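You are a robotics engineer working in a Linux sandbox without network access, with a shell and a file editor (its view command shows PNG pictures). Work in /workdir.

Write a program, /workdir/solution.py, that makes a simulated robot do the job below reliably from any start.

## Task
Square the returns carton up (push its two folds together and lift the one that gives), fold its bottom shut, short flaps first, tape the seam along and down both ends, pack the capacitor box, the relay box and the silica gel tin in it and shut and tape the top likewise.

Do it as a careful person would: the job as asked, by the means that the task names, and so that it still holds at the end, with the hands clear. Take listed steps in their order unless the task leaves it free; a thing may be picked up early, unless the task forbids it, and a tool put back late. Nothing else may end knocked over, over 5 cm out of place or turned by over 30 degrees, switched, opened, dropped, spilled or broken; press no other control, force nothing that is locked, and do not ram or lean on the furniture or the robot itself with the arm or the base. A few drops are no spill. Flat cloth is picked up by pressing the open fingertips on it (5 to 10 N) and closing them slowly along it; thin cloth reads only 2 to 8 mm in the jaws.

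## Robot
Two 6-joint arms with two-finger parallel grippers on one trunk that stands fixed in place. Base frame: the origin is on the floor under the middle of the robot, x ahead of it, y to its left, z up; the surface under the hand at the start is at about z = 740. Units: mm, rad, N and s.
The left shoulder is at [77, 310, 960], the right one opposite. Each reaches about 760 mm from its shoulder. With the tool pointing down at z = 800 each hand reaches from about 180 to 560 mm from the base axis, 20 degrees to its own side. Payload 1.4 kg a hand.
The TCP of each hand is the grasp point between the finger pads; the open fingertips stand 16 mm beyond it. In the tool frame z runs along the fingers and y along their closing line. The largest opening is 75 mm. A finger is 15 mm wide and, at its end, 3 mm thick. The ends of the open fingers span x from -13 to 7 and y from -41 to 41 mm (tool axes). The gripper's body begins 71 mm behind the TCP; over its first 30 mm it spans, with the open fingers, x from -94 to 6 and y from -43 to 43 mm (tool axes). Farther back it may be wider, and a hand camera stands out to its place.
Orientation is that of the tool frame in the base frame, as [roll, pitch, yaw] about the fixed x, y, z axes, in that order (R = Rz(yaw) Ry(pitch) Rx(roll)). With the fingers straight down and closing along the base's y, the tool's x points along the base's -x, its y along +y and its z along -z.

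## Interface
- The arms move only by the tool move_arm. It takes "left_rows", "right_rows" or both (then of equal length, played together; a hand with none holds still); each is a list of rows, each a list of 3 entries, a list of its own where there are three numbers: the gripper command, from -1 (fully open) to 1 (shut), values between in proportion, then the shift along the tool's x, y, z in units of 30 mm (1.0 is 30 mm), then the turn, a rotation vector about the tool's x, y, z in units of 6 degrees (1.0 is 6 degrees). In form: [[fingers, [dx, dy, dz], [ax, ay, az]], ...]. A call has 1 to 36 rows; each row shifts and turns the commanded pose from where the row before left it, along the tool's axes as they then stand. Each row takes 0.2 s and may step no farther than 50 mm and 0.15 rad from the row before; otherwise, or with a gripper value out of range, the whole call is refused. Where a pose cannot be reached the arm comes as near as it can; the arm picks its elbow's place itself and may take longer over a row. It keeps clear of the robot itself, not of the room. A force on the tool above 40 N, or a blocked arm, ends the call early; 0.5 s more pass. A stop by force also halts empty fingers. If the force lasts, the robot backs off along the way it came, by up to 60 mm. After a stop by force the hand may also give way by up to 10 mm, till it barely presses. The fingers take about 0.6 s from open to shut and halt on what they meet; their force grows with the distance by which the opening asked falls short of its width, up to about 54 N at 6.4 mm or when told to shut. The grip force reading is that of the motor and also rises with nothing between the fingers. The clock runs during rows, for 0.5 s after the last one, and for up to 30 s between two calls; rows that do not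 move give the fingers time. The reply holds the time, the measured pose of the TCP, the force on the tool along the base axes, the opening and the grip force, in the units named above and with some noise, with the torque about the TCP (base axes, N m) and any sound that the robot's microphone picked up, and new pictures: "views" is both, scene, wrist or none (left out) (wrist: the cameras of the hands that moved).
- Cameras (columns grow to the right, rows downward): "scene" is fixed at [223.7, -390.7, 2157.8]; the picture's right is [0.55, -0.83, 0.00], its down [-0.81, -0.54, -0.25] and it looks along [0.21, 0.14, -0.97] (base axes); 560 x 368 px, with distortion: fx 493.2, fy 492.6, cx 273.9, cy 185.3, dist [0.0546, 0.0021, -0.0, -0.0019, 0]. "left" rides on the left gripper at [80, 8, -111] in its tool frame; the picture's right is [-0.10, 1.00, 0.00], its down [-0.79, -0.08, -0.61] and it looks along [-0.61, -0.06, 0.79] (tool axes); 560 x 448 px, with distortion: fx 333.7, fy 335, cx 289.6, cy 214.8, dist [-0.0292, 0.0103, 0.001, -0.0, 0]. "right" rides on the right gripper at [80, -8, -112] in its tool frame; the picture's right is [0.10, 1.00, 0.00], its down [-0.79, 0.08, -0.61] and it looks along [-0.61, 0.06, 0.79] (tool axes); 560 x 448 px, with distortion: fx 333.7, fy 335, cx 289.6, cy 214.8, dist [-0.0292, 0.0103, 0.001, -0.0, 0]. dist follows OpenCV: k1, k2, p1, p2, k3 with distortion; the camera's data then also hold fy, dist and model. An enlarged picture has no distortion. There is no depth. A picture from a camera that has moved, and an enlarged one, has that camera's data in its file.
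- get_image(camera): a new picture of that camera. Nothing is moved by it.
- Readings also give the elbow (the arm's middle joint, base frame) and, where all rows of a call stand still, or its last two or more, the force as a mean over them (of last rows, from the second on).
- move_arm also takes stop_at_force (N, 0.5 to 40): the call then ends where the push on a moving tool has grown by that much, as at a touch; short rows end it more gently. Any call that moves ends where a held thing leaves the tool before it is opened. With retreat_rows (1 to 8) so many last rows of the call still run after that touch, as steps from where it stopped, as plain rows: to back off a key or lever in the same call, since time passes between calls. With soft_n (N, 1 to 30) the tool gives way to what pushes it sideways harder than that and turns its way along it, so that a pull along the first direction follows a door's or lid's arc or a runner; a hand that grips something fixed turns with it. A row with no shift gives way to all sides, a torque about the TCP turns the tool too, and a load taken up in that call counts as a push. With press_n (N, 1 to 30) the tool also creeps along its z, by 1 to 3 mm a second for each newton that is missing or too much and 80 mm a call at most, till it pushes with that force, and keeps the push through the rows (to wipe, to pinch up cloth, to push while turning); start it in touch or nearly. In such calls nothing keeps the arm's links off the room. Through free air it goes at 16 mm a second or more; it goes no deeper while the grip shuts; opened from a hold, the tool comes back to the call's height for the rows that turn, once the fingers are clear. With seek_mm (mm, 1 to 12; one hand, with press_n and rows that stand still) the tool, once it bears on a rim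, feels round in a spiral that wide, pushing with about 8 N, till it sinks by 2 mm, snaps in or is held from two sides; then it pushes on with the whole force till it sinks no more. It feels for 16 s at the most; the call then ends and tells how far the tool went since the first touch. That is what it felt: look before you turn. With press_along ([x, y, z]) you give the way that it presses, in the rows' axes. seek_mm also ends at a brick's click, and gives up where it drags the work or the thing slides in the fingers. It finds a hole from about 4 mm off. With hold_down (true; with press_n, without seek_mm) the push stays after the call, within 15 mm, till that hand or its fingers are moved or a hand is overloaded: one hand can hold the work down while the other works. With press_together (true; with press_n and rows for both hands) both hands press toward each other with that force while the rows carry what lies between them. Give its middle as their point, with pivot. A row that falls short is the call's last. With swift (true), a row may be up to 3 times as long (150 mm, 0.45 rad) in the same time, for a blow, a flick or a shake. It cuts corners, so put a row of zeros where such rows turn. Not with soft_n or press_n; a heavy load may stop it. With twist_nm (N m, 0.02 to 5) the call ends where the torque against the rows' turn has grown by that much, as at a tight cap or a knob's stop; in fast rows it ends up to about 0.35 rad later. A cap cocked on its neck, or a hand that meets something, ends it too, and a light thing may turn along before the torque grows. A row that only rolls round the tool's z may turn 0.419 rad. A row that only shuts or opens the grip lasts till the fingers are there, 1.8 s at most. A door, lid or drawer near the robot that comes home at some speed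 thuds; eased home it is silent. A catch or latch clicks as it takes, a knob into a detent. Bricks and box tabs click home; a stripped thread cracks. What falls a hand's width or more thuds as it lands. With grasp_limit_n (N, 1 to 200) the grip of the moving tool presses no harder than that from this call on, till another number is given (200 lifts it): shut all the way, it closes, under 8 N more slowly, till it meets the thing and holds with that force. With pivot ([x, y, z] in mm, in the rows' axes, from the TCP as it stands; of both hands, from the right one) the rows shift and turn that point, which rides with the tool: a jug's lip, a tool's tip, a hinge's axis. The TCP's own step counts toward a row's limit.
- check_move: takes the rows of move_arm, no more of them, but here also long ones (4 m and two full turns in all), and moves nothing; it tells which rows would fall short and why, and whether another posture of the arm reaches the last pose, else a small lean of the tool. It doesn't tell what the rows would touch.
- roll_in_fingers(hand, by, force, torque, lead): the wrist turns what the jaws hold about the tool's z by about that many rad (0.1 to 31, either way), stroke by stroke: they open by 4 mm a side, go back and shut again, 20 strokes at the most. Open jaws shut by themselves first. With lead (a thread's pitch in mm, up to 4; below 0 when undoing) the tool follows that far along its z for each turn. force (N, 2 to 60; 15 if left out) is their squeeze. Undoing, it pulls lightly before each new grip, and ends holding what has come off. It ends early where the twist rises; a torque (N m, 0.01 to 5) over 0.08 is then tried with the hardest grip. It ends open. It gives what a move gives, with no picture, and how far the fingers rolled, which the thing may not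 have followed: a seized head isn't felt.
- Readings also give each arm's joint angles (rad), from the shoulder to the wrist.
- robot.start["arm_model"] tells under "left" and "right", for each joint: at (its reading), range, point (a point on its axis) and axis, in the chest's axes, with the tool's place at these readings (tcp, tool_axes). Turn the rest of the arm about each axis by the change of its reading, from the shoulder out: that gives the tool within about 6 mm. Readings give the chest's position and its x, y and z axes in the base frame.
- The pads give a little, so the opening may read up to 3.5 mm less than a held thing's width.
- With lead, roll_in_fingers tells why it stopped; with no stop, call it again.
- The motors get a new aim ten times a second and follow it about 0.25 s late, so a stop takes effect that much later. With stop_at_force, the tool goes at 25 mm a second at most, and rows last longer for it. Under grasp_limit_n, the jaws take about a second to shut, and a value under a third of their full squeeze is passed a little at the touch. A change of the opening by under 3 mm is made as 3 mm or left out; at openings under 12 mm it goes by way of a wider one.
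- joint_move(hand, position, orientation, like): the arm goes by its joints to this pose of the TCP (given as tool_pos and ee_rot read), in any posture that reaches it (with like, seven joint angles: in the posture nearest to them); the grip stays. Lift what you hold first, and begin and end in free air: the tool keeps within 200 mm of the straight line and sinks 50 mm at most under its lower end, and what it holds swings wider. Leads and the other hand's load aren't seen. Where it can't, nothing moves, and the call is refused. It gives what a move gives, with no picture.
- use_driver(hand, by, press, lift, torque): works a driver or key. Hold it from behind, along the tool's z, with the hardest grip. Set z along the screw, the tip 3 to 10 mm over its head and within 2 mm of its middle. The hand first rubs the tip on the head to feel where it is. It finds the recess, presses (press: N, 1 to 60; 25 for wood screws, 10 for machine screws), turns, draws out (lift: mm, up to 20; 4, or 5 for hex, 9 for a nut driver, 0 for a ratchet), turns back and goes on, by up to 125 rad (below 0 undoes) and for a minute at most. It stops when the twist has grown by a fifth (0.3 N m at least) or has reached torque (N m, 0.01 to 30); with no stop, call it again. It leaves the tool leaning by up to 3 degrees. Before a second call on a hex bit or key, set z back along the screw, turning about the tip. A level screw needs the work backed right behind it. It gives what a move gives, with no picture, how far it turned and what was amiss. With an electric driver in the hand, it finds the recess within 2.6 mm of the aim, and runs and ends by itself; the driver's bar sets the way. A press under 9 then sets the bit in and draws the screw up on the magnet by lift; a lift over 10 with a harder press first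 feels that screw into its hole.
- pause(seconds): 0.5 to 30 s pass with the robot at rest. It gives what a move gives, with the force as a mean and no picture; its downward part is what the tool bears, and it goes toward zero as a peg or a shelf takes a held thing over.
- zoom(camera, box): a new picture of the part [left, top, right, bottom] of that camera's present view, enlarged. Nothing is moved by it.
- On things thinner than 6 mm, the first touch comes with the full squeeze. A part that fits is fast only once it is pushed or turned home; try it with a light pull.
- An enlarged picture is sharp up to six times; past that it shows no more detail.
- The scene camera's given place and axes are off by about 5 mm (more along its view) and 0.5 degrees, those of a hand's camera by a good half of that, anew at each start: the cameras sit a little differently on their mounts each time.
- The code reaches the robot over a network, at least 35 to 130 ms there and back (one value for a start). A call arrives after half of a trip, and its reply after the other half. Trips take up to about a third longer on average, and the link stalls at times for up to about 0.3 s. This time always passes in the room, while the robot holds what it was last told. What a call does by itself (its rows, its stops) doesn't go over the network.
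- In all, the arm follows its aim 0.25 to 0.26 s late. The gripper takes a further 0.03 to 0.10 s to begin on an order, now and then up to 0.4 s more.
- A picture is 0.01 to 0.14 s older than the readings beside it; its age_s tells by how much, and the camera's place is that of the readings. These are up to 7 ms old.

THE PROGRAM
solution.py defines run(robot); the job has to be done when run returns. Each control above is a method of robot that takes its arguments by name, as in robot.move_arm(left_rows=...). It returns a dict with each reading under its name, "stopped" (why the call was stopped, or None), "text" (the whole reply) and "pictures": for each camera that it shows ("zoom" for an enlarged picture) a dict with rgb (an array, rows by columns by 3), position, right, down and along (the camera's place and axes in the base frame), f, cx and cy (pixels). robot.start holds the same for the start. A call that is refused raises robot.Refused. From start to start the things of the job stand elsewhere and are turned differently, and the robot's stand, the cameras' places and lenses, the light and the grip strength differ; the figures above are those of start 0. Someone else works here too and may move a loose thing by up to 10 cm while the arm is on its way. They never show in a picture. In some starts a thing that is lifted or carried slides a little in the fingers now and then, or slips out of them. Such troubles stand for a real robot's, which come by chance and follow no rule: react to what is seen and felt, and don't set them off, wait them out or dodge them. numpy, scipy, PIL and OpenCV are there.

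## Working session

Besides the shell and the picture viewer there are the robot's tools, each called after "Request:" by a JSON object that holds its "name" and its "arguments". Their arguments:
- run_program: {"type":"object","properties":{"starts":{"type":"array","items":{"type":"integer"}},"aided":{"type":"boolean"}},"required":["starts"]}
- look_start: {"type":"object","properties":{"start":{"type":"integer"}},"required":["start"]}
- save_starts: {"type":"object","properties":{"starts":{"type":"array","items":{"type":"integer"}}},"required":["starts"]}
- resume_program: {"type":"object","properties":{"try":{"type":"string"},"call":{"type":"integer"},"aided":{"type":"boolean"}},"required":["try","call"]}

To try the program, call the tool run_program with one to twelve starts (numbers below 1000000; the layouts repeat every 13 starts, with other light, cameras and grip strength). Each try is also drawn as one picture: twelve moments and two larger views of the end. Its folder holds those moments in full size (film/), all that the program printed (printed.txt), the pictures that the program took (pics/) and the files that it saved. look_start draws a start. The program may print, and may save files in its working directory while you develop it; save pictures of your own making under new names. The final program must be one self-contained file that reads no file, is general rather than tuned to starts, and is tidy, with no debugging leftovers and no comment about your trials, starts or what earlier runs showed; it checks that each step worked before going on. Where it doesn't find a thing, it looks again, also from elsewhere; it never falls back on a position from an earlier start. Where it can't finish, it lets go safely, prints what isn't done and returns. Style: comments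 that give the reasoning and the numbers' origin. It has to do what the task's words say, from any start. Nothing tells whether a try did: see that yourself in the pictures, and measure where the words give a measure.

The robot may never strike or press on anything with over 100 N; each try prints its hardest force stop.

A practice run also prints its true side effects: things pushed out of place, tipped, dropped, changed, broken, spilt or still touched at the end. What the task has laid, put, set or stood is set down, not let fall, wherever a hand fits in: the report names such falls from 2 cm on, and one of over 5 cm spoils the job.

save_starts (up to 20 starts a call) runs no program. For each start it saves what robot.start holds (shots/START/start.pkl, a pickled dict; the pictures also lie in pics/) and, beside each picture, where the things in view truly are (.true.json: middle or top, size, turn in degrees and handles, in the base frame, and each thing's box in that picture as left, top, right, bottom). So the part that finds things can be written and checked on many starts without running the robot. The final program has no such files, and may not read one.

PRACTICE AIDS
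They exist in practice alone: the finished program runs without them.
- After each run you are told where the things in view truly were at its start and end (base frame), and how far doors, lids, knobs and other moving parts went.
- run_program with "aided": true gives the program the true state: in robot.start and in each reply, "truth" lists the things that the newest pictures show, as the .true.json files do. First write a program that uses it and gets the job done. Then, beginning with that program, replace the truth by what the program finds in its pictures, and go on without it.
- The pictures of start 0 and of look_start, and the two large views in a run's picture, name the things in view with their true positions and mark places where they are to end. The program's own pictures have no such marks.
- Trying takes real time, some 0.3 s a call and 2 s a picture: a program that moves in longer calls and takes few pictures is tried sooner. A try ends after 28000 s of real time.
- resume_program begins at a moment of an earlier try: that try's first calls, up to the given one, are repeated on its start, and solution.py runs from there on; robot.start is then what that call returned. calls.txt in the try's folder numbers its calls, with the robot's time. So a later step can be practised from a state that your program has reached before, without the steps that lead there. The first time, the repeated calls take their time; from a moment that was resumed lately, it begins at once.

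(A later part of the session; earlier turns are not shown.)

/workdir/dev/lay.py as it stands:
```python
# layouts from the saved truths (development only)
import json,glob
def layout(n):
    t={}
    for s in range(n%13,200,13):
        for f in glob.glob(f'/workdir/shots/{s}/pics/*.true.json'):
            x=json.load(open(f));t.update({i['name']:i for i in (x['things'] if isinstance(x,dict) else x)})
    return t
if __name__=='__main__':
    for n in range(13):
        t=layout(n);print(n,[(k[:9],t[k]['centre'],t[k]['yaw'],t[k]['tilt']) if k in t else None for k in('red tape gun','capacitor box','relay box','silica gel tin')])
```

```bash
cd /workdir; cat src/d_pictures.py src/e_eyes.py
```

```text
# ----------------------------------------------------------------------------- pictures
class View:
    """A picture, freed of distortion, with its camera."""

    def __init__(self, picture, cast=vec(0, 0, 0)):
        self.position = vec(*picture["position"])
        self.axes = np.c_[picture["right"], picture["down"], picture["along"]]
        self.K = vec([picture["f"], 0, picture["cx"]], [0, picture.get("fy", picture["f"]), picture["cy"]], [0, 0, 1])
        self.rgb = np.ascontiguousarray(picture["rgb"])
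        if "dist" in picture:
            self.rgb = cv2.undistort(self.rgb, self.K, vec(*picture["dist"]))
        self.size, self.cast = vec(*self.rgb.shape[1::-1]), cast.astype(np.float32)
        self.hidden = np.zeros(self.rgb.shape[:2], bool)  # where the arms are in the way

    def pixels(self, points):
        p = (points - self.position) @ self.axes @ self.K.T
        return p[..., :2] / np.maximum(p[..., 2:], 1.0)

    def sees(self, points):
        p = self.pixels(points)
        column, row = np.moveaxis(np.clip(p, 0, self.size - 1).astype(int), -1, 0)
        return ((p >= 0) & (p <= self.size - 1)).all(-1) & ~self.hidden[row, column]

    def on_level(self, pixels, z):
        """Where the rays through these pixels meet the level z."""
        rays = np.concatenate([pixels, np.ones_like(pixels[..., :1])], -1) @ np.linalg.inv(self.K).T @ self.axes.T
        return self.position + rays * (z - self.position[2]) / rays[..., 2:]

    def sample(self, image, points):
        p = self.pixels(points).astype(np.float32)
        return cv2.remap(image.astype(np.float32), p[..., 0], p[..., 1], cv2.INTER_LINEAR)

    def tones(self, blur=0.8):
        """log(red / green), log(blue / green), log(green). A colour cast only shifts these."""
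        light = np.log(cv2.GaussianBlur(self.rgb.astype(np.float32), (0, 0), blur) + 4)
        return np.dstack([light[..., 0] - light[..., 1], light[..., 2] - light[..., 1], light[..., 1]]) - self.cast

    def drawn(self, solids, balls=((), ())):
        """Where convex solids (given by their corners) and balls lie in the picture."""
        mask = np.zeros(self.rgb.shape[:2], np.uint8)
        for points in solids:
            hull = cv2.convexHull(np.int32(np.clip(self.pixels(points), -9000, 9000) * 16))
            cv2.fillConvexPoly(mask, hull, 1, shift=4)
        for centre, radius in zip(*balls):
            depth = (centre - self.position) @ self.axes[:, 2]
            if depth > 2 * radius:
                cv2.circle(mask, np.int32(self.pixels(centre)).tolist(), int((radius + 8) * self.K[0, 0] / depth), 1, -1)
        return mask


def grid(xs, ys, z=TABLE_Z):
    return np.stack(np.meshgrid(xs, ys, [z], indexing="ij"), -1)[:, :, 0]


def opened(mask, size):
    disc = cv2.getStructuringElement(cv2.MORPH_ELLIPSE, (size, size))
    return cv2.morphologyEx(mask.astype(np.uint8), cv2.MORPH_OPEN, disc) > 0


def blobs(mask, least):
    """The connected parts of a mask that have at least so many pixels, the largest first."""
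    count, labels, stats, _ = cv2.connectedComponentsWithStats(mask.astype(np.uint8))
    areas = stats[:, cv2.CC_STAT_AREA]
    return [labels == i for i in np.argsort(-areas) if i and areas[i] >= least]


# The table as far as the arms work on it, in cells of 4 mm.
CELL = 4.0
MAP = grid(np.arange(140, 820, CELL), np.arange(-800, 500, CELL))
# The tones of the carton's board in a picture whose greys are neutral.
CARD_TONE = vec(0.17, -0.40, 0.0)


def colour_cast(view):
    """What has to be taken from a camera's tones to make greys neutral. The carton is the only
    large tan thing on the table in front of the robot, so it serves as the reference."""
    places = grid(np.arange(200, 640, CELL), np.arange(-480, 150, CELL))
    tones = view.sample(view.tones(), places)[view.sees(places)]
    red, blue, light = tones.T
    card = (red - blue > 0.3) & (blue < -0.1) & (red > -0.15) & (red < 0.6) & (light > 4.4)
    if card.sum() < 500:
        raise Trouble("no carton in sight")
    for _ in range(3):
        card = (np.abs(tones - np.median(tones[card], 0)) < vec(0.1, 0.1, 0.4)).all(-1)
    return np.median(tones[card], 0) - CARD_TONE


def colours(view):
    """Masks of the green mat, the tan board, the gun's red and its orange tape."""
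    red, blue, light = np.moveaxis(view.tones(), -1, 0)
    mat = (red < -0.09) & (blue < 0.03)
    scarlet = (red > 0.2) & (blue > -0.45 * red - 0.08)
    orange = (red > 0.15) & (blue < -0.68) & (red < -0.62 * blue)
    card = (red > 0.01) & (blue < -0.2) & ~scarlet & ~orange
    return mat, card, scarlet, orange


def board_mask(view):
    """The carton's board, with any tape on it."""
    _, card, _, orange = colours(view)
    return card | orange


def best_of(cost, steps, rounds=2):
    """The offsets, in the order of `steps`, that a simplex search finds to cost least."""
    best = np.zeros(len(steps))
    for scale in 0.3 ** np.arange(rounds):
        simplex = best + np.vstack([0 * best, scale * np.eye(len(steps))])
        best = minimize(lambda x: cost(x * steps), best, method="Nelder-Mead",
                        options=dict(initial_simplex=simplex, xatol=0.03, fatol=np.inf, maxfev=50 * len(steps))).x
    return best * steps


def fit_outline(view, mask, guess, steps):
    """Changes a thing's pose, by the named steps, until its outline covers a mask. Gives the
    thing and its misfit: the area where the two differ, as a share of its own."""
    votes = np.where(view.hidden, 0, np.where(mask, 1, -1)).astype(np.float32)

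    def shape(by):
        return guess.moved(**dict(zip(steps, by)))

    def cost(by):
        return -cv2.sumElems(cv2.bitwise_and(votes, votes, mask=view.drawn(shape(by).outline())))[0]

    thing = shape(best_of(cost, vec(*steps.values())))
    inside = view.drawn(thing.outline()) > 0
    near = cv2.dilate(inside.astype(np.uint8), np.ones((41, 41))) > 0
    wrong = (inside & (votes < 0)).sum() + (near & ~inside & (votes > 0)).sum()
    return thing, (wrong + 1) / ((inside & (votes > 0)).sum() + 1)


def card_patch(view, height):
    """The places, on a level so high above the table, of the largest patch of board."""
    patches = blobs(opened((view.sample(colours(view)[1], MAP + height * Z) > 0.5) & (MAP[..., 0] < 760), 7), 800)
    if not patches:
        raise Trouble("the carton is not in sight")
    return MAP[patches[0]]


def guess_flat(view):
    (x, y), (width, length), angle = cv2.minAreaRect(card_patch(view, 10)[:, :2].astype(np.float32))
    return Carton(x, y, wrap(angle + 90 * (width > length), 180), pitch=0, skew=2)


def slot_side(view, flat):
    """The flat carton with its yaw the right way round. The slots between the upper flaps show
    as dark lines 35 mm from the middle, on the side of the short wall."""
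    light = view.tones()[..., 2]

    def depth(carton):
        lines = carton.at(0, 0, 12) + grid(np.arange(-47, -23.0), np.r_[-125:-60:4, 60:125:4], 0) @ [carton.u, carton.v, Z]
        profile = np.median(view.sample(light, lines), 1)
        return np.median(profile) - profile.min()

    return max(flat, flat.but(yaw=wrap(flat.yaw + 180)), key=depth)


def red_places(view):
    """Places to the robot's right where something of the gun's red is seen, as a mask too."""
    places = grid(np.arange(150, 760, CELL), np.arange(-860, -150, CELL), TABLE_Z + 50)
    return places, opened((view.sample(colours(view)[2], places) > 0.5) & view.sees(places), 3)


def find_gun(view):
    """The gun and its misfit. Its hub is the thickest red thing, its handle the red next to that."""
    places, red = red_places(view)
    thickness = CELL * cv2.distanceTransform(red.astype(np.uint8), cv2.DIST_L2, 5)
    hub = places[np.unravel_index(thickness.argmax(), red.shape)]
    handle = red & (np.abs(np.linalg.norm(places - hub, axis=-1) - 130) < 75)
    if thickness.max() < 22 or handle.sum() < 50:
        return None, np.inf
    yaw = (np.arctan2(*(hub - places[handle].mean(0))[1::-1]) - np.arctan2(*(Gun.HUB - Gun.HANDLE)[1::-1])) / DEG
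    guess = Gun(*(hub - turn(Z, yaw * DEG) @ Gun.HUB)[:2], wrap(yaw))
    return fit_outline(view, colours(view)[2], guess, dict(x=5, y=5, yaw=4))


def match_rim(view, guess, reach, cell, depth=0.0):
    """Looks for a good's top face within `reach` of a guess: an edge all round, with the right
    colour just inside. From near by, its distance can be told too, by steps of `depth`.
    Gives the best match and its score, from 0 to 1."""
    span = np.arange(-reach - 70, reach + 70, cell)
    places = guess.top + grid(span, span, 0)
    scale = view.K[0, 0] / np.linalg.norm(guess.top - view.position)
    tones = view.sample(view.tones(max(0.6, 0.5 * cell * scale)), places)
    seen = view.sees(places)
    red, blue, light = np.moveaxis(tones, -1, 0)
    grey = np.clip(1.8 - np.hypot(red, blue) / 0.16, 0, 1)
    colour = {"relay box": np.clip((blue - red - 0.12) / 0.2, 0, 1), "silica gel tin": grey,
              "capacitor box": grey * np.clip((light - np.median(light[seen]) if seen.any() else 0) / 0.3, 0, 1)}
    colour = (colour[guess.name] * seen).astype(np.float32)
    slopes = np.stack(np.gradient(tones, axis=(0, 1)), -1) * seen[..., None, None]
    tensor = np.einsum("ijca,ijcb->ijab", slopes, slopes)[..., [0, 0, 1], [0, 1, 1]].astype(np.float32)

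    def edge(t, normals):
        nx, ny = normals[..., 0], normals[..., 1]
        across = t[..., 0] * nx * nx + 2 * t[..., 1] * nx * ny + t[..., 2] * ny * ny
        # Only slopes across the rim count, and strong ones no more than clear ones.
        return (across / (t[..., 0] + t[..., 2] + 0.04 ** 2)) ** 2

    def score(edges, inside):
        sides = edges.reshape(4, 8, *edges.shape[1:]).mean(1)
        return (0.7 * sides.mean(0) + 0.3 * sides.min(0)) * (0.25 + 0.75 * inside.mean(0))

    pad = int(70 / cell)

    def shifted(image, by):
        i, j = np.round(by[:2] / cell).astype(int) + pad
        return image[i:i + len(span) - 2 * pad, j:j + len(span) - 2 * pad]

    found = []
    for yaw in [0] if guess.round else range(0, 180, 5):
        points, normals = Good(guess.name, guess.top, yaw).rim()
        edges = {tuple(n): cv2.dilate(edge(tensor, n), np.ones((3, 3))) for n in np.unique(normals, axis=0)}
        scores = score(np.array([shifted(edges[tuple(n)], p) for p, n in zip(points, normals)]),
                       np.array([shifted(colour, p - 3 * n) for p, n in zip(points, normals)]))
        i, j = np.unravel_index(scores.argmax(), scores.shape)
        found.append((scores[i, j], yaw, places[i + pad, j + pad]))
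    _, yaw, top = max(found, key=lambda match: match[0])

    def at(image, points):
        on_level = view.position + (points - view.position) * (
            (guess.top[2] - view.position[2]) / (points[:, 2:] - view.position[2]))
        cells = ((on_level - places[0, 0]) / cell).astype(np.float32)
        return cv2.remap(image, cells[:, 1:2], cells[:, :1], cv2.INTER_LINEAR)[:, 0]

    def shape(by):
        # A top that is nearer to the camera than guessed looks larger.
        middle = top + vec(by[0], by[1], 0) + by[2] * unit(view.position - top)
        return Good(guess.name, middle, yaw + by[3])

    def cost(by):
        good = shape(by)
        points, normals = good.rim()
        return (by[2] / 150) ** 2 - score(edge(at(tensor, good.top + points), normals),
                                          at(colour, good.top + points - 3 * normals))

    by = best_of(cost, vec(cell, cell, depth, 3))
    return shape(by), -cost(by)


class Table:
    """Where the table's mat is bare, and what stands up behind the work."""

    def __init__(self, view, carton):
        self.bare = np.ones(MAP.shape[:2], bool)  # until it is seen not to be
        self.edge = 0
        self.update(view, carton)
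        # The near edge: the first row of the map that is mostly mat.
        counts = (self.bare & view.sees(MAP)).sum(1)
        self.edge = np.argmax(counts > 0.6 * np.percentile(counts, 80))
        # What reaches in from behind (the leaflet on its stand) may be as tall as that, 280 mm.
        self.tall = []
        for part in blobs(self.update(view, carton) & (MAP[..., 0] > 560) & (np.abs(MAP[..., 1] + 285) < 415), 300):
            if part[-3:].any():
                middle, size, angle = cv2.minAreaRect(MAP[part][:, :2].astype(np.float32))
                self.tall.append(box((*middle, TABLE_Z + 140), (*size, 280), turn(Z, angle * DEG)))

    def update(self, view, carton):
        """Takes in what a picture shows beside the carton. Gives the places that are taken."""
        red, blue, _ = np.moveaxis(view.sample(view.tones(1.5), MAP), -1, 0)
        behind = view.sample(view.drawn(carton.outline()), MAP) > 0
        seen = view.sees(MAP) & ~(cv2.dilate(behind.astype(np.uint8), np.ones((5, 5))) > 0)
        self.bare[seen] = ((red < -0.07) & (blue < 0.03))[seen]
        taken = ~self.bare
        taken[:self.edge] = False
        taken = opened(taken, 6)
        outside, inside = (cv2.distanceTransform(m.astype(np.uint8), cv2.DIST_L2, 5) for m in (~taken, taken))
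        self.gaps = CELL * (outside - inside)
        return taken

    def gap(self, points):
        """The distance from these places to the nearest that was not bare (below 0 inside those)."""
        cells = np.round((points[..., :2] - MAP[0, 0, :2]) / CELL).astype(int)
        i, j = np.moveaxis(np.clip(cells, 0, np.array(self.gaps.shape) - 1), -1, 0)
        return self.gaps[i, j]


class Eyes:
    """Takes pictures and finds the things in them."""

    def __init__(self, arms):
        self.arms = arms
        self.scene = View(arms.robot.start["pictures"]["scene"])
        self.cast = vec(0, 0, 0)
        self.shift = vec(0, 0, 0)  # from where the scene camera sees things to where the hands find them

    def view(self, points=None):
        """The scene camera's picture: all of it, or enlarged round some points."""
        robot = self.arms.robot
        if points is None:
            picture = robot.get_image(camera="scene")["pictures"]["scene"]
        else:
            p = self.scene.pixels(points.reshape(-1, 3) - self.shift)
            low = np.clip(p.min(0), 0, self.scene.size - 50)
            high = np.clip(p.max(0), low + 50, self.scene.size)
            picture = robot.zoom(camera="scene", box=[int(n) for n in (*low, *high)])["pictures"]["zoom"]
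        view = View(picture, self.cast)
        view.position += self.shift
        for hand in HANDS:
            view.hidden |= view.drawn([], self.arms.balls(hand, inverse(hand, *self.arms.pose(hand))[0])) > 0
        return view

    def around(self, centre, radius):
        return self.view(corners(centre, vec(radius, radius, 10), np.eye(3)))

    def about(self, carton, margin):
        return self.view(carton.outline() + corners(0, vec(margin, margin, 0), np.eye(3))[:, None, None])

    def from_hand(self, hand):
        view = View(self.arms.robot.get_image(camera=hand)["pictures"][hand])
        view.hidden = view.rgb.max(-1) < 75  # its own black fingers
        return view

    def sight(self, balls, points):
        """For each point, by how much the scene camera's line of sight to it clears the balls."""
        rays = points - self.scene.position
        rays /= np.linalg.norm(rays, axis=-1, keepdims=True)
        centres = balls[0] - self.scene.position
        aside = np.sqrt(np.maximum((centres ** 2).sum(-1)[..., None] - (centres @ rays.T) ** 2, 0))
        return (aside - balls[1][:, None]).min(-2)

    def make_way(self, points, boxes, hands=HANDS):
        """Parks those hands that hide any of the points, as near by as will do."""
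        arms, goals, points = self.arms, {}, points.reshape(-1, 3)
        for hand in hands:
            if (self.sight(arms.balls(hand), points) < 25).any():
                parks = [(shoulder(hand) + turn(Z, bearing * DEG) @ vec(out, 0, up), down(bearing, lean))
                         for bearing in SIDE[hand] * vec(-15, 0, 20, 40, 60, 75)
                         for out, up, lean in ((260, 40, 0), (330, 90, 25))]
                p, R = stack(parks)
                q = inverse(hand, p, R)[0]
                hides = (self.sight(arms.balls(hand, q), points) < 25).mean(-1)
                cramped = arms.room(hand, p, R, boxes) < 10
                goal = parks[np.argmin(1000 * cramped + 30 * hides + np.abs(q - arms.joints(hand)).max(-1))]
                if np.linalg.norm(goal[0] - arms.command[hand][0]) > 1:
                    goals[hand] = goal
        if goals:
            arms.travel(goals, boxes)

    def line_up(self, place, boxes):
        """The scene camera's given place is off, which shifts things on the table by up to 2 cm.
        Each hand shows it the fingertips over a clear place, and the difference is kept."""
        arms, errors = self.arms, []
        for hand in HANDS:
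            ray = place + 60 * SIDE[hand] * Y - self.scene.position
            spot = self.scene.position + ray * (1 + 45 / ray[2])
            R = np.array([down(heading, lean, side) for heading in range(-90, 91, 30)
                          for lean in (0, 25) for side in (-40, 40)])
            p = spot - R @ FINGERTIP
            centres, radii = arms.balls(hand, inverse(hand, p, R)[0], 1)
            body = slice(2 * len(FINGER_BALLS), None)
            seen = self.sight((centres[:, body], radii[body]), spot[None])[:, 0]
            best = np.argmax(np.minimum(3 * arms.room(hand, p, R, boxes, 1), seen))
            self.make_way(place + grid(np.arange(-120, 121, 40), np.arange(-160, 161, 40), 0), boxes, [OTHER[hand]])
            arms.travel({hand: (p[best], R[best])}, boxes, {hand: 1})
            view = self.around(spot, 100)
            places = arms.point(hand) + grid(np.arange(-40.0, 40), np.arange(-40.0, 40), 0)
            red, blue, light = np.moveaxis(view.sample(view.tones(2), places), -1, 0)
            # The fingers are a dark grey. An opening of 7 mm drops the carton's slots.
            dark = blobs(opened((np.hypot(red, blue) < 0.17) & (light < 4.85), 7), 100)
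            if dark:
                way = unit(arms.point(hand) - view.on_level(view.pixels(arms.pose(hand)[0]), places[0, 0, 2]))
                along = places[dark[0]] @ way
                end = places[dark[0]][along > along.max() - 6].mean(0) + way
                errors.append(arms.point(hand) - end)
                DEBUG(view, end, arms.point(hand))
        errors = [error for error in errors if np.linalg.norm(error) < 33]
        if errors:
            self.shift = self.shift + np.mean(errors, 0)
        return errors

    def carton(self, guesses, **steps):
        """The carton that fits best, from guesses at its state, with its misfit and the picture.
        Where it is not near the first guess, it is looked for all over the table."""
        steps = dict(x=6, y=6, yaw=3, **steps)
        view = self.about(guesses[0], 70)
        best = *fit_outline(view, board_mask(view), guesses[0], steps), view
        if best[1] > 0.1:
            view = self.view()
            x, y, _ = card_patch(view, guesses[0].middle[2] - TABLE_Z).mean(0)
            fits = [fit_outline(view, board_mask(view), guess.but(x=x, y=y).moved(yaw=yaw), steps)
                    for guess in guesses for yaw in (0, -40, 40)]
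            guess = min(fits, key=lambda fit: fit[1])[0]
            view = self.about(guess, 50)
            best = min(best, (*fit_outline(view, board_mask(view), guess, steps), view), key=lambda fit: fit[1])
        return best

    def flat(self):
        guess = guess_flat(self.view())
        view = self.about(guess, 30)
        flat, misfit = fit_outline(view, board_mask(view), guess, dict(x=5, y=5, yaw=2))
        return slot_side(view, flat), misfit

    def gun(self, view):
        """The gun, looked at closely where the picture shows red; None if it isn't there whole."""
        places, red = red_places(view)
        for part in blobs(red, 60)[:3]:
            near = self.around(places[part].mean(0), 190)
            gun, misfit = find_gun(near)
            if misfit < 0.3 and near.sees(np.vstack(gun.outline())).mean() > 0.8:
                return gun
        return None

    def good(self, view, name, others):
        """A good on the table. The best match in the whole picture is checked in an enlarged one;
        if it fails there, the next best is tried. None if none holds."""
        hidden, size = view.hidden.copy(), Good.SIZES[name]
        view.hidden |= view.drawn([corners(*b) for b in others]) > 0
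        guess, found = Good(name, vec(490, 70, TABLE_Z + 6 + size[2]), 0), (None, 0.45)
        for _ in range(3):
            rough = match_rim(view, guess, 330, 2.5)[0]
            found = max(found, match_rim(self.around(rough.top, 85), rough, 20, 1.0), key=lambda match: match[1])
            if found[1] > 0.6:
                break
            view.hidden |= view.drawn([corners(*rough.boxes()[0])]) > 0
        view.hidden = hidden
        return found[0]
```

```bash
cd /workdir; cat src/f_job.py
```

```text
# ----------------------------------------------------------------------------- the job
# Both hands reach all round a carton that stands here, with room for the gun to the right.
WORK_SPOT = vec(440, -160, TABLE_Z)


class Bench:
    """What is known about the things on the table, and the ways to look at and shift the carton."""

    def __init__(self, robot):
        self.arms = Arms(robot)
        self.eyes = Eyes(self.arms)
        self.carton = self.table = self.gun = None
        self.goods = {}

    def others(self):
        """All that stands on the table besides the carton, as boxes."""
        things = [thing for thing in (self.gun, *self.goods.values()) if thing]
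        return self.table.tall + [b for thing in things for b in thing.boxes()]

    def boxes(self):
        return self.others() + self.carton.boxes()

    def survey(self):
        arms, eyes = self.arms, self.eyes
        unknown = [box((500, 0, TABLE_Z), (600, 1600, 160)), box((850, -100, 880), (400, 800, 280))]
        eyes.make_way(grid(np.arange(260, 720, 50), np.arange(-720, 350, 50)), unknown)
        eyes.cast = colour_cast(eyes.view())
        view = eyes.view()
        self.carton, misfit = eyes.flat()
        if misfit > 0.15:
            raise Trouble("there is no flat carton in sight")
        self.table = Table(view, self.carton)
        self.gun = eyes.gun(view)
        for name in ("relay box", "capacitor box", "silica gel tin"):
            self.goods[name] = eyes.good(view, name, self.boxes())
        eyes.line_up(self.free_spot(Carton(0, 0, 0), 50).at(0, 0, 0), self.boxes())
        x, y, _ = eyes.shift
        view.position += eyes.shift
        self.carton, self.gun = self.carton.moved(x=x, y=y), self.gun and self.gun.moved(x=x, y=y)
        self.goods = {name: good and good.moved(x=x, y=y) for name, good in self.goods.items()}
        self.table = Table(view, self.carton)

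    def look(self, *other_states, **steps):
        """Finds the carton again, with the hands out of the way."""
        self.eyes.make_way(self.carton.outline(), self.boxes())
        self.carton, misfit, view = self.eyes.carton([self.carton, *other_states], **steps)
        if misfit > 0.3:
            raise Trouble("the carton is not in the shape that it should have")
        self.table.update(view, self.carton)

    def still_there(self):
        """Whether the carton is where it was, as far as the arms let it be seen."""
        view = self.eyes.about(self.carton, 45)
        seen, misfit = fit_outline(view, board_mask(view), self.carton, dict(x=6, y=6))
        return np.linalg.norm(seen.middle - self.carton.middle) < 12 and misfit < 0.25

    def free_spot(self, carton, margin, spot=WORK_SPOT):
        """This carton at the place nearest to a spot where it is clear of other things."""
        places = spot + grid(np.arange(-30, 41, 5), np.arange(-220, 91, 5), 0).reshape(-1, 3)
        gaps = np.minimum(self.table.gap(places[:, None] + carton.rim() - carton.at(0, 0, 0)).min(-1), margin)
        x, y, _ = places[np.argmax(gaps - 0.15 * np.linalg.norm((places - spot) * vec(2, 1, 0), axis=-1))]
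        return carton.but(x=x, y=y)

    def shove_grips(self, way):
        """Two opposite places on the carton's sides, and orientations of the hands, that take it
        as far along a way as the arms can go. Gives {hand: (place, push, orientation)} in the
        carton's frame, and that part of the way."""
        arms, flat = self.arms, way[0].pitch == 0
        half, height = (vec(208, 139), 1.5) if flat else (vec(124, 89), way[0].middle[2] - TABLE_Z + 15)
        obstacles, plans = [self.others() + c.boxes() for c in way], []
        for axis, along in itertools.product((0, 1), (0, -0.4, 0.4, -0.75, 0.75)):
            best = {}
            for hand, sign in itertools.product(HANDS, (-1, 1)):
                push = sign * np.eye(3)[axis]
                where = -push * half[axis] + along * half[1 - axis] * np.eye(3)[1 - axis] + height * Z
                # The fingers slant in toward a wall, so that only their tips touch it.
                R = np.array([turn(np.cross(push, Z), slant * DEG) @ turn(push, lean * DEG) @ down(heading)
                              for slant in ((-8, 12, 35) if flat else (22, 38, 55))
                              for lean in (-25, 0, 25) for heading in range(0, 360, 45)])
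                room, score = np.full(len(R), 12.0), np.zeros(len(R))
                for done, (c, boxes) in enumerate(zip(way, obstacles)):
                    # Beside the flat carton the fingertip comes down on the table, which has to be bare there.
                    if flat and self.table.gap(c.at(*(where - (8 if done else 18) * push))) < 12:
                        break
                    on = room > 3
                    tool = c.frame @ R[on]
                    room[on] = np.minimum(room[on], arms.room(hand, c.at(*where) + 6 * Z - tool @ FINGERTIP, tool, boxes, 1))
                    score = np.where(room > 3, done + 1 + room / 20, score)
                # A finger's flat side bears on the carton better than its edge.
                pick = np.argmax(score - 0.15 * np.abs(R[:, :, 0] @ push) * (score > 0))
                best[hand, sign] = score[pick], (where, push, R[pick])
            for sign in (-1, 1):
                (a, left), (b, right) = best["left", sign], best["right", -sign]
                grips, part = dict(left=left, right=right), way[:int(min(a, b))]
                if part and ball_gap(*(arms.balls(h, inverse(h, *stack(tip(h, c.frame @ R, c.at(*where)) for c in part))[0], 1)
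                                       for h, (where, _, R) in grips.items())).min() > 25:
                    plans.append((min(a, b) - 0.2 * abs(along), grips, part))
        return max(plans, key=lambda plan: plan[0], default=(0, None, []))[1:]

    def plan_shove(self, goal):
        """Goes straight for the goal; where that gets nowhere, only slides or only turns."""
        now = self.carton
        for slide, spin in ((1, 1), (1, 0), (0, 1)):
            x, y, yaw = slide * (goal.x - now.x), slide * (goal.y - now.y), spin * wrap(goal.yaw - now.yaw)
            length = np.hypot(x, y) + 4 * abs(yaw)
            way = [now.moved(x=t * x, y=t * y, yaw=t * yaw) for t in np.linspace(0, 1, 2 + int(length / 35))]
            tightest = min(self.table.gap(now.rim()).min(), 0) - 8
            grips, way = self.shove_grips(list(itertools.takewhile(lambda c: self.table.gap(c.rim()).min() > tightest, way)))
            if len(way) > 1 and length > 12:
                return grips, way
        raise Trouble("the hands cannot get at the carton to shift it")

    def shove(self, goal, near=15, turned=5):
        """Slides the carton to a place and yaw between two fingertips, in as many goes as it takes."""
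        arms = self.arms
        for _ in range(9):
            now = self.carton
            if np.hypot(goal.x - now.x, goal.y - now.y) < near and abs(wrap(goal.yaw - now.yaw)) < turned:
                return
            grips, way = self.plan_shove(goal)
            flat, extra = now.pitch == 0, {hand: 0 * Z for hand in HANDS}

            def poses(c, out=0.0, up=0.0, force=0.0):
                return {h: tip(h, c.frame @ R, c.at(*(where - out * push)) + extra[h] + up * Z, force * c.frame @ push)
                        for h, (where, push, R) in grips.items()}

            arms.travel(poses(now, 20, 22 * flat), self.boxes(), dict(left=1, right=1))
            if self.still_there():
                for hand in HANDS if flat else ():
                    extra[hand] = (arms.land(hand) - TABLE_Z) * Z
                arms.move(poses(now, 18), poses(now, 4), poses(now, force=7.5), step=6, settle=3)
                if all(arms.force(h) @ now.frame @ push < -3 for h, (_, push, _) in grips.items()) or MOCK:
                    ends = {h: arms.point(h) + way[-1].at(*where) - now.at(*where) for h, (where, _, _) in grips.items()}
                    arms.move(*[poses(c, force=7.5) for c in way[1:]], step=10, swing=0.05, settle=2)
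                    self.carton = way[-1]
                    # The soft arms trail by a centimetre or two under the carton's drag; that is made up for.
                    short = {h: np.clip(ends[h] - arms.point(h), -25, 25) * vec(1, 1, 0) for h in HANDS}
                    across = self.carton.frame @ grips["left"][1]
                    for hand in HANDS:
                        extra[hand] = extra[hand] + short[hand] + across * (across @ (short[OTHER[hand]] - short[hand])) / 2
                    arms.move(poses(self.carton, force=7.5), step=5, settle=2)
                arms.move(poses(self.carton, 10), poses(self.carton, 24, 30 * flat), step=8)
            self.look()
        raise Trouble("the carton could not be brought to where the hands can work on it")


class Job(Bench):
    """The steps of the job."""

    def square_up(self):
        for hardest in (27, 30, 30, 31):
            self.shove(self.free_spot(self.carton.but(yaw=0), 55), 20, 7)
            flat = self.carton
            self.lift_fold(hardest)
            self.look(flat, skew=8)
            if self.carton.skew > 35:
                return
            self.carton = self.eyes.flat()[0]
        raise Trouble("the carton's fold did not give")

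    def lift_fold(self, hardest):
        """The left fingertip stands against the left fold. The right one pushes the other fold toward
        it and lifts. The walls buckle under some 20 N, and that fold swings up on its 170 mm wall."""
        arms, flat, u = self.arms, self.carton, self.carton.u
        pad = vec(-3, 5, 6)
        folds = {"left": flat.at(-208, 0, 1), "right": flat.at(205, 0, 0)}
        lean, side = arms.easiest("left", itertools.product((5, 15, 25), (-33, -42, -50)), lambda o: [
            tip("left", down(flat.yaw, *o), folds["left"] + 10 * Z, force * u) for force in (0, 28)], self.others(), 1, 8)

        def poses(force, inward=0.0, up=10.0, angle=0.0, hold=1):
            # The right finger overhangs a little: it then bears on the upper wall, which buckles soonest.
            R = down(flat.yaw, np.interp(angle, (10, 90), (10, 32)), np.interp(angle, (10, 60), (-10, -15)))
            held = down(flat.yaw, lean, np.interp(angle, (60, 105), (side, -48)))
            push = unit((inward - 410) * u - up * Z)
            return {"left": tip("left", held, folds["left"], 0.85 * force * u - hold * max(3.5, 0.3 * force) * Z),
                    "right": place("right", R, pad, folds["right"] - inward * u + up * Z, force * push)}

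        def arc(angle):
            # The toggle's push falls off quickly as the wall rises.
            force = np.interp(angle, (8, 12, 20, 30, 45, 75), (hardest, 15, 9, 7, 5, 3))
            return poses(force, 170 - 167 * np.cos(angle * DEG), 3 + 169 * np.sin(angle * DEG), angle)

        def apart(out, up):
            return {h: (p - out * SIDE[h] * u + up * Z, R) for h, (p, R) in poses(0, hold=0).items()}

        def span():
            return np.linalg.norm(arms.point("right", pad) - arms.point("left"))

        arms.travel(apart(20, 22), self.boxes(), dict(left=1, right=1))
        if not self.still_there():
            return
        for hand in HANDS:
            folds[hand] = folds[hand] + (arms.land(hand) - TABLE_Z) * Z
        arms.move(apart(18, 0), apart(0, 0), poses(7), poses(11), step=5, settle=3)
        gave, before = min(arms.force(h) @ u * -SIDE[h] for h in HANDS) > 4.5, span()
        for hand, point in (("left", FINGERTIP), ("right", pad)):
            folds[hand] = folds[hand] + u * ((arms.point(hand, point) - folds[hand]) @ u)
        # The folds of a carton that has not opened stay as far apart; at 40 degrees they are 23 mm closer.
        gave = (gave and arms.move(poses(13, 0, 22), poses(16, 0, 30), poses(hardest, 0, 32), step=3, settle=2)
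                and arms.move(*[arc(angle) for angle in (*np.arange(10.5, 21, 1.5), *range(22, 41, 3))], step=12)
                and 11 < before - span() < 45)
        if gave or MOCK:
            # A crease keeps some 60 % of a bend that is held, so the walls are taken beyond square.
            arms.move(*[arc(angle) for angle in range(43, 119, 3)], step=12)
            arms.wait(10)
            arms.move(*[arc(angle) for angle in range(113, 69, -4)], step=10)
            arms.move({"left": arms.shifted("left", -20 * u + 25 * Z), "right": arms.shifted("right", 70 * u + 10 * Z)}, step=10)
            self.carton = flat.moved(x=-43 * u[0], y=-43 * u[1]).but(skew=70)
        else:
            arms.move(poses(0, 0, 20, hold=0), apart(22, 40), step=10)

    def take_flap(self, hand, side, grip, askew=0.0):
        """Pinches a flap of the working end. False if the flap is not where it was."""
        arms = self.arms
        arms.travel({hand: self.carton.pinch(side, *grip, back=52, askew=askew)}, self.boxes(), {hand: -0.5})
        if not self.still_there():
            return False
        arms.move({hand: self.carton.pinch(side, *grip, askew=askew)}, step=12)
        arms.fingers({hand: 1}, 4, grasp_limit_n=30)
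        if 1 < arms.width(hand) < 8:
            return True
        self.leave_flap(hand)
        return False

    def leave_flap(self, hand):
        self.arms.fingers({hand: 0.2})
        self.arms.move({hand: self.arms.shifted(hand, -58 * self.arms.command[hand][1][:, 2])}, step=15)

    def stand_up(self):
        """Lifts the near end by its upper flap. The far lower edge slides in until the carton's
        weight is over it; from there on the carton turns about that edge."""
        arms = self.arms
        for _ in range(4):
            lying = self.carton
            if lying.pitch > 45:
                return
            upright = self.free_spot(lying.but(pitch=90, yaw=0, skew=max(lying.skew, 70)), 25)
            edge = lying.but(pitch=45).outline()[..., 2].argmin()
            start, end = (c.outline().reshape(-1, 3)[edge] for c in (lying, upright))
            way = []
            for pitch in (0, 12, 24, 36, 48, 58, 68, 78, 87):
                t = min(pitch / 58, 1)
                c = lying.but(pitch=pitch, yaw=lying.yaw * (1 - t), skew=lying.skew + t * (upright.skew - lying.skew))
                x, y, _ = start + t * (end - start) - c.outline().reshape(-1, 3)[edge]
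                # The flap bends a little on the way, which spares the wrist a third of the turn.
                way.append(c.moved(x=x, y=y).bent(FAR, np.interp(pitch, (0, 12, 75, 87), (-15, -5, 7, 19))))

            stages = [(c, 0) for c in way[::2]] + [(way[0], 52), (way[-1], 52)]
            grips = list(itertools.product(range(-60, 91, 30), range(-60, 61, 15), (1, -1)))
            rooms = np.array([np.min([arms.room(hand, *stack(c.pinch(FAR, *grip, back=back) for grip in grips),
                                                self.others() + c.boxes(FAR), 0) for c, back in stages], 0) for hand in HANDS])
            # Held in the middle and straight on, the carton is least inclined to twist.
            hand, grip = np.unravel_index(np.argmax(np.minimum(rooms, 22) - np.abs(grips) @ vec(0.1, 0.12, 0)), rooms.shape)
            print("   grip", HANDS[hand], grips[grip], rooms[hand, grip], upright.middle)
            hand, grip = HANDS[hand], grips[grip]
            self.eyes.make_way(np.array([c.outline() for c in way]), self.boxes(), [OTHER[hand]])
            if self.take_flap(hand, FAR, grip, askew=-15):
                arms.move(*[{hand: c.pinch(FAR, *grip)} for c in way[1:]], step=15)
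                self.leave_flap(hand)
                self.carton = upright
            self.look(lying, upright, skew=8)
        raise Trouble("the carton would not stand up")

    def fold_short_flaps(self, farthest):
        """Open jaws push both short flaps in together, which also squares the carton. They are
        held beyond square, so that they stay nearly shut."""
        arms = self.arms
        self.shove(self.free_spot(self.carton.but(yaw=0), 25), 30, 10)
        square, tips = self.carton.but(skew=90), vec(-10, 0, 14)

        def pose(hand, heading, lean, tilt, angle, off=3.0):
            hinge, _, out, normal = square.flap(LEFT if hand == "left" else RIGHT, angle)
            # Tilting the hand ahead eases the wrist; the more upright the flap, the less that matters to it.
            R = turn(square.u, tilt * DEG * (1 - angle / 170)) @ down(square.yaw - heading * SIDE[hand], lean)
            return place(hand, R, tips, hinge + 66 * out - off * normal - 17 * SIDE[hand] * square.v)

        ways = {h: arms.easiest(h, itertools.product((90, 80, 70, 60), (28, 36, 45), (8, 15, 22)), lambda o: [
            pose(h, *o, 0, 55), pose(h, *o, 60), pose(h, *o, 65, 30), pose(h, *o, farthest)], self.others(), -1) for h in HANDS}

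        def poses(angle, off=3.0):
            return {h: pose(h, *ways[h], angle, off) for h in HANDS}

        arms.travel(poses(0, 55), self.boxes(), dict(left=-1, right=-1))
        if self.still_there():
            arms.move(*[poses(angle) for angle in np.linspace(0, farthest, 14)], step=7)
            arms.wait(20)
            arms.move(*[poses(angle) for angle in np.linspace(farthest, 65, 5)], poses(65, 30), step=12)
            self.carton = square.bent(LEFT, 75).bent(RIGHT, 75)
        self.look(skew=5)

    def fold_long_flap(self, side):
        """The left hand takes a long flap by its left corner and bends it in. For the first one,
        the right hand holds the short flaps down with the back of its fingers meanwhile."""
        arms, carton, s = self.arms, self.carton, 1 if side == FAR else -1
        grip = (103 * s, -74 * s, -s)

        def bend(angles, lower=4.0):
            poses = [carton.bent(side, angle).pinch(side, *grip) for angle in angles]
            arms.move(*[{"left": (p - lower * Z, R)} for p, R in poses], step=12)

        def back_of_fingers(heading, height):
            # Leaning by 39 degrees, the fingers' sloping backs lie level across both flaps.
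            R = down(carton.yaw + heading, 39, 0, 180)
            return place("right", R, vec(-53, 0, -25), carton.at(0, -38, carton.top() - 6 + height))

        if not self.take_flap("left", side, grip):
            return
        if side == FAR:
            heading = arms.easiest("right", (92, 80, 68, 56), lambda o: [back_of_fingers(o, 48)], self.others(), 1)
            arms.travel({"right": back_of_fingers(heading, 48)}, self.boxes(), {"right": 1})
            arms.move({"right": back_of_fingers(heading, -12)}, step=7)
            bend(range(8, 49, 8))
            arms.move({"right": back_of_fingers(heading, 45)}, step=10)
            arms.travel({"right": (carton.at(170, -20, carton.top() + 50), down(carton.yaw + 30, 25))},
                        self.others() + carton.bent(side, 48).boxes())
            bend((56, 64, 72, 80, 86))
        else:
            bend((*range(8, 81, 8), 86))
        arms.wait(12)
        bend((75, 65, 55, 50), 0)
        self.leave_flap("left")
        self.carton = carton.bent(side, 47).bent(LEFT, 88).bent(RIGHT, 88)

    def fold_flaps(self, farthest=125):
        self.fold_short_flaps(farthest)
        for side in (FAR, NEAR):
            self.fold_long_flap(side)
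            self.look(skew=3)
```

```bash
cd /workdir; cat dev/har.py dev/mock.py dev/ck.py dev/show.sh dev/trace.py dev/mont.py; cat solution.py; python3 dev/lay.py; nproc
```

```text
# development harness for the real program: logging, pictures, truth comparison, checkpoints
from dbg import *
import dbg,time,traceback
from lay import layout
class Counter:
    def __init__(s,robot,n=0):s.robot,s.n,s.start=robot,n,robot.start;s.Refused=getattr(robot,'Refused',RuntimeError)
    def __getattr__(s,k):
        f=getattr(s.robot,k)
        def g(**a):s.n+=1;return f(**a)
        return g
WATCH=set();J=[None];NP=[0];VERB=[1]
def pic(view,name,things=(),marks=()):
    im=view.rgb[:,:,::-1].copy()
    if view.hidden.any():
        m=view.hidden.astype(np.uint8);im[cv2.dilate(m,np.ones((3,3)))>m]=(255,255,0)
    for th in things:
        m=view.drawn(th.outline() if hasattr(th,'outline') else [th.top+th.rim()[0]]);im[cv2.dilate(m,np.ones((3,3)))>m]=(255,0,0)
    for p in marks:cv2.circle(im,np.int32(view.pixels(p)).tolist(),3,(0,0,255),-1)
    NP[0]+=1;f=f'v{NP[0]:03d}_{name}';cv2.imwrite(f+'.jpg',im);pickle.dump(view,open(f+'.pkl','wb'));return f
def desc(c):
    if isinstance(c,Carton):return f'C({c.x:.0f},{c.y:.0f},y{c.yaw:.0f},p{c.pitch:.0f},s{c.skew:.0f})'
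    if isinstance(c,Gun):return f'G({c.x:.0f},{c.y:.0f},y{c.yaw:.0f})'
    if isinstance(c,Good):return f'{c.name[:3]}({np.round(c.top).astype(int)},y{c.yaw:.0f})'
    return str(c)
def tstate(tag=''):
    a=J[0].arms
    if MOCK:return
    t=truth(a);o=[]
    for n,x in sorted(t.items()):
        if 'now' in x:
            if abs(x['now'])>=4 and n!='back wall' and not(n=='right wall' and 'left wall' in t):o.append(''.join(w[0] for w in n.replace('back','k').split()).upper()+f"={x['now']:.0f}")
        elif n=='carton':
            o.append(f"{np.array(x['centre']).astype(int)} y{x['yaw']+90:.0f} t{x['tilt']}")
            th=t['left wall']['now'] if 'left wall' in t else t['right wall']['now'] if 'right wall' in t else 180-t['back wall']['now'] if 'back wall' in t else 90
            u=turn(Z,x['yaw']*DEG)@X;v=np.cross(Z,u);c=vec(*x['centre'])
            if x['tilt']<20:o.append(f"mid={np.round(c+85*np.cos(th*DEG)*u)[:2]}")
            else:
                e=85*np.cos(th*DEG)*u+87*np.sin(th*DEG)*v;e2=85*np.cos(th*DEG)*u-87*np.sin(th*DEG)*v;m=J[0].carton.middle
                o.append(f"mid={np.round(min(c+e,c+e2,key=lambda p:np.linalg.norm((p-m)[:2])))[:2]}")
        elif 'tape' in n and 'gun' not in n:o.append(str(x))
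    if t:print('   T',tag,*o)
    return t
_fit=fit_outline;LAST=[None]
def fit2(view,mask,guess,steps):
    r=_fit(view,mask,guess,steps)
    if LAST[0] is not view:print('   fit',pic(view,'fit',[r[0]]),desc(r[0]),f'{r[1]:.3f}')
    LAST[0]=view;return r
dbg.fit_outline=fit2
_rim=match_rim
def rim2(view,guess,reach,*a,**k):
    r=_rim(view,guess,reach,*a,**k)
    if reach<200:print('   rim',pic(view,'rim',[r[0]]),desc(r[0]),f'{r[1]:.2f}')
    return r
dbg.match_rim=rim2
def traced(cls,name,after=None):
    f=getattr(cls,name)
    def g(s,*a,**k):
        r=f(s,*a,**k)
        if after:after(s,r,a)
        return r
    setattr(cls,name,g)
if MOCK:
    Eyes.carton=lambda s,g,**k:(g[0],0.,None);traced(Bench,'survey',lambda s,r,a:setattr(Table,'update',lambda *a:None));Bench.still_there=lambda s:True
traced(Bench,'look',lambda s,r,a:(print(f'  look t={s.arms.reading["clock"]:.0f}',desc(s.carton)),tstate()))
traced(Bench,'plan_shove',lambda s,r,a:print('  shove',desc(a[0]),'->',desc(r[1][-1]),[(g[0].round(),g[2][:,2].round(1)) for g in r[0].values()]))
traced(Eyes,'line_up',lambda s,r,a:print('  lineup',r))
dbg.DEBUG=lambda v,*m:pic(v,'tip',marks=m)
dbg.SR=SR=[0]
def _mv(s,r,a):
    if VERB[0]:one(s,f'  {sys._getframe(2).f_code.co_name}:{sys._getframe(2).f_lineno}'+('' if r in(True,None) else ' STOP'),list(a[0]) if isinstance(a[0],dict) else HANDS)
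    if VERB[0]>1 or sys._getframe(2).f_code.co_name in WATCH:tstate()
for n in('move','fingers'):traced(Arms,n,_mv)
def go(robot,steps,verb=1,first=None):
    """steps: (name, function of the job); resumes at the checkpoint named in dev/resume.txt"""
    quiet();VERB[0]=verb;r=Counter(robot)
    if robot.start['clock']>1 or MOCK and os.environ.get('CK'):
        f=os.environ.get('CK') or open('/workdir/dev/resume.txt').read().strip()
        job,r.n,name,NP[0]=pickle.load(open(f,'rb'));job.arms.robot=r;print('resumed',f,robot.start['clock'],job.arms.reading['clock'])
        if MOCK:robot.r=dict(job.arms.reading)
        steps=steps[[n for n,_ in steps].index(first or name):]
    else:job=Job(r)
    J[0]=job
    for i,(name,f) in enumerate(steps):
        if i:
            job.arms.robot=None;rd=job.arms.reading;job.arms.reading={k:v for k,v in rd.items() if k not in('pictures','truth')}
            pickle.dump((job,r.n,name,NP[0]),open(f'ck_{name}.pkl','wb'));job.arms.robot=r
        print(f'== {name} call={r.n} t={job.arms.reading["clock"]:.0f}')
        try:f(job)
        except Exception as e:
            print('FAILED',name,repr(e));traceback.print_exc(file=sys.stdout,limit=-3);tstate('end');return
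    print('DONE t=%.0f'%job.arms.reading['clock']);tstate('end')
import sys,pickle,os,glob,importlib.util
sys.path.insert(0,'/workdir/dev')
import lib
from lib import *
class Mock:
    """kinematic stand-in: catches reach and collision warnings before a real try"""
    def __init__(s,start,run=None,clock=None):
        s.start=pickle.load(open(f'/workdir/shots/{start}/start.pkl','rb'))
        import json
        s.truth=json.load(open(f'/workdir/shots/{start}/pics/000_scene.true.json'))
        if isinstance(s.truth,dict):s.truth=s.truth['things']
        for t in s.truth:
            if t['name'].endswith('left wall'):t['now']=10
        if run:
            f=open(glob.glob(f'/workdir/runs/{run:03d}_*')[0]+'/log.pkl','rb')
            try:
                while True:
                    r=pickle.load(f)[-1]
                    if r['clock']<=clock+.3:s.start.update(r)
            except EOFError:pass
        s.r={k:v for k,v in s.start.items() if k!='pictures'};s.r['text']='';s.r['stopped']=None
    def move_arm(s,**k):
        r=dict(s.r);r['stopped']='force' if 'stop_at_force' in k else None
        for h in H:
            p=A(*r[h+'_tool_pos']);R=Ro.from_euler('xyz',r[h+'_ee_rot']).as_matrix()
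            rows=k.get(h+'_rows',[])
            if 'stop_at_force' in k:rows=rows[:len(rows)//2]
            for g,d,a in rows:
                assert np.linalg.norm(d)*30<=50 and np.linalg.norm(a)*6*D<=.15,(d,a)
                p=p+R@A(*d)*30;R=R@Ro.from_rotvec(A(*a)*6*D).as_matrix()
            if rows:r[h+'_grip_width']=max(37.5*(1-g),float(os.environ.get('W',3)))
            r[h+'_tool_pos']=p;r[h+'_ee_rot']=Ro.from_matrix(R).as_euler('xyz')
        r['clock']+=.5+.2*max(len(k.get(h+'_rows',[])) for h in H);s.r=r;return r
    def check_move(s,**k):return {'truth':s.truth,'text':''}
    def pause(s,**k):return s.r
    def get_image(s,camera):return {'pictures':{camera:s.start['pictures'][camera]}}
    def zoom(s,camera,box):return {'pictures':{'zoom':s.start['pictures'][camera]}}
    def joint_move(s,hand,position,orientation,**k):
        s.r=dict(s.r);s.r[hand+'_tool_pos']=position;s.r[hand+'_ee_rot']=orientation;return s.r
if __name__=='__main__':
    os.makedirs('/tmp/mock',exist_ok=True);os.chdir('/tmp/mock')
    sp=importlib.util.spec_from_file_location('sol','/workdir/solution.py');m=importlib.util.module_from_spec(sp);sp.loader.exec_module(m)
    a=sys.argv[1:]
    try:m.run(Mock(int(a[0]),*([int(a[1]),float(a[2])] if len(a)>1 else [])))
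    finally:
        sys.stdout=sys.__stdout__;L=open('out.txt').read().split('\n');last=''
        for l in L:
            if l.startswith(('WARN','COLL','!')):print(l.replace('np.float64','')[:120],'  after',last[:20])
            elif not l.startswith('   S'):last=l
        print('mock end',L[-3][:30] if len(L)>2 else '')
# ck.py RUN START STEP: prepares a resume and prints the call number
import sys,glob,pickle
sys.path.insert(0,'/workdir/dev')
from dbg import *
f=f'/workdir/runs/{int(sys.argv[1]):03d}_start{sys.argv[2]}/ck_{sys.argv[3]}.pkl';x=pickle.load(open(f,'rb'))
open('/workdir/dev/resume.txt','w').write(f);print('call',x[1],'clock',x[0].arms.reading['clock'],[l for l in open(f.split('ck_')[0]+'calls.txt') if l.startswith(f'{x[1]} ')])
#!/bin/bash
# show.sh RUN 'egrep pattern' [width]
for d in /workdir/runs/$(printf %03d $1)_start*; do echo "#### $(basename $d)"; grep -aE "$2" $d/out.txt | cut -c1-${3:-170}; done
# trace.py RUN_startS t0 t1: tips per call
import sys;sys.path.insert(0,'/workdir/dev')
from dbg import *
f=open(f'/workdir/runs/{sys.argv[1]}/log.pkl','rb');t0,t1=map(float,sys.argv[2:4]);hs=[h for h in HANDS if len(sys.argv)<5 or h[0] in sys.argv[4]]
try:
  while 1:
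    c,g,r=pickle.load(f)
    if r['clock']>t1:break
    if r['clock']>t0:
        o=f"{r['clock']:.0f}"
        for h in hs:
            R=Rotation.from_euler('xyz',r[h+'_ee_rot']).as_matrix();p=vec(*r[h+'_tool_pos'])+R@FINGERTIP
            o+=f" | {p.round(1)} cmd {(c[h][0]+c[h][1]@FINGERTIP).round().astype(int)} F{np.round(r[h+'_wrist_force']).astype(int)} w{r[h+'_grip_width']}"
        print(o)
except EOFError:pass
import sys,glob,cv2,numpy as np,os
# mont.py run pattern cols [scale]
run=sorted(glob.glob(f'/workdir/runs/{int(sys.argv[1]):03d}_*')) if sys.argv[1].isdigit() else [sys.argv[1]]
pats=sys.argv[2].split(',') if len(sys.argv)>2 else ['v*.png']
cols=int(sys.argv[3]) if len(sys.argv)>3 else 3
sc=float(sys.argv[4]) if len(sys.argv)>4 else 1
fs=[f for r in run for p in pats for f in sorted(glob.glob(r+'/'+p)) if f.endswith(('.png','.jpg'))]
ims=[cv2.imread(f) for f in fs]
W=int(560*sc);ims=[cv2.resize(i,(W,int(i.shape[0]*W/i.shape[1])),interpolation=cv2.INTER_AREA if sc<1 else cv2.INTER_CUBIC) for i in ims]
for i,f in zip(ims,fs):
    cv2.putText(i,os.path.basename(f)[:-4],(3,14),0,.5,(0,0,0),3);cv2.putText(i,os.path.basename(f)[:-4],(3,14),0,.5,(0,255,255),1)
rows=[]
for i in range(0,len(ims),cols):
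    r=ims[i:i+cols];h=max(a.shape[0] for a in r);o=np.zeros((h,W*cols,3),np.uint8)
    for j,a in enumerate(r):o[:a.shape[0],j*W:(j+1)*W]=a
    rows.append(o)
cv2.imwrite('/tmp/a.png',np.vstack(rows));print(len(ims),'pics')
import sys; sys.path.insert(0,'/workdir/dev')
from har import *
def snap(j,tag='s',r=200):
    pic(j.eyes.around(j.carton.at(0,0,180),r),tag)
def short(self):
    arms=self.arms
    square, tips = self.carton.but(skew=90), vec(-10, 0, 14)
    def pose(hand, heading, lean, tilt, angle, off=3.0):
        hinge, _, out, normal = square.flap(LEFT if hand == "left" else RIGHT, angle)
        R = turn(square.u, tilt * DEG * (1 - angle / 170)) @ down(square.yaw - heading * SIDE[hand], lean)
        return place(hand, R, tips, hinge + 66 * out - off * normal - 17 * SIDE[hand] * square.v)
    ways = {h: arms.easiest(h, itertools.product((90,80,70,60),(28, 36, 45), (8, 15, 22)), lambda o: [
        pose(h, *o, 0, 55), pose(h, *o, 60), pose(h, *o, 65, 30), pose(h, *o, 125)], self.others(), -1) for h in HANDS}
    print(ways)
    def poses(angle, off=3.0):
        return {h: pose(h, *ways[h], angle, off) for h in HANDS}
    arms.travel(poses(0, 55), self.boxes(), dict(left=-1, right=-1))
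    for a,o in((0,25),(0,3),(10,3),(20,3),(30,3),(45,3)):
        arms.move(poses(a,o),step=7);snap(self)
def run(robot):
    WATCH.update(['short'])
    go(robot,[('fold',short)])
0 [None, ('capacitor', [608.0, 157.0, 769.0], 88.0, 0), ('relay box', [476.0, 171.0, 766.0], -70.0, 0), ('silica ge', [333.0, 102.0, 767.0], -41.0, 10)]
1 [None, ('capacitor', [470.0, 149.0, 769.0], 34.0, 0), ('relay box', [350.0, 190.0, 766.0], -103.0, 0), ('silica ge', [309.0, 97.0, 768.0], 163.0, 11)]
2 [None, ('capacitor', [422.0, 82.0, 767.0], -87.0, 8), ('relay box', [549.0, 168.0, 766.0], -68.0, 0), ('silica ge', [411.0, 208.0, 770.0], -26.0, 18)]
3 [None, ('capacitor', [585.0, 170.0, 769.0], 16.0, 0), ('relay box', [505.0, 101.0, 766.0], -76.0, 0), ('silica ge', [374.0, 95.0, 771.0], 38.0, 0)]
4 [None, ('capacitor', [499.0, -38.0, 769.0], -115.0, 0), ('relay box', [448.0, 64.0, 766.0], -110.0, 0), ('silica ge', [293.0, 137.0, 763.0], 147.0, 0)]
5 [None, ('capacitor', [630.0, 83.0, 769.0], -83.0, 0), ('relay box', [538.0, 147.0, 766.0], -92.0, 0), ('silica ge', [425.0, 216.0, 771.0], 142.0, 0)]
6 [None, ('capacitor', [599.0, 328.0, 769.0], -21.0, 0), ('relay box', [494.0, 263.0, 766.0], -79.0, 0), ('silica ge', [611.0, 190.0, 769.0], -178.0, 14)]
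7 [None, ('capacitor', [507.0, 168.0, 769.0], -67.0, 0), ('relay box', [387.0, 141.0, 766.0], -81.0, 0), ('silica ge', [274.0, 119.0, 771.0], 143.0, 0)]
8 [None, ('capacitor', [573.0, 7.0, 769.0], 3.0, 0), ('relay box', [480.0, 104.0, 766.0], -108.0, 0), ('silica ge', [401.0, 76.0, 771.0], 65.0, 0)]
9 [('red tape ', [504.0, -667.0, 769.0], 16.0, 0), ('capacitor', [602.0, 11.0, 768.0], -33.0, 6), ('relay box', [466.0, 74.0, 766.0], -95.0, 0), ('silica ge', [348.0, 63.0, 771.0], 110.0, 0)]
10 [None, ('capacitor', [579.0, 131.0, 769.0], 138.0, 7), ('relay box', [448.0, 200.0, 766.0], -92.0, 0), ('silica ge', [369.0, 128.0, 771.0], -112.0, 0)]
11 [None, ('capacitor', [646.0, 77.0, 769.0], -45.0, 0), ('relay box', [532.0, 140.0, 766.0], -90.0, 0), ('silica ge', [417.0, 123.0, 771.0], 75.0, 0)]
12 [None, ('capacitor', [714.0, 235.0, 765.0], -141.0, 4), ('relay box', [562.0, 145.0, 766.0], -66.0, 0), ('silica ge', [528.0, 26.0, 768.0], 131.0, 13)]
2
```

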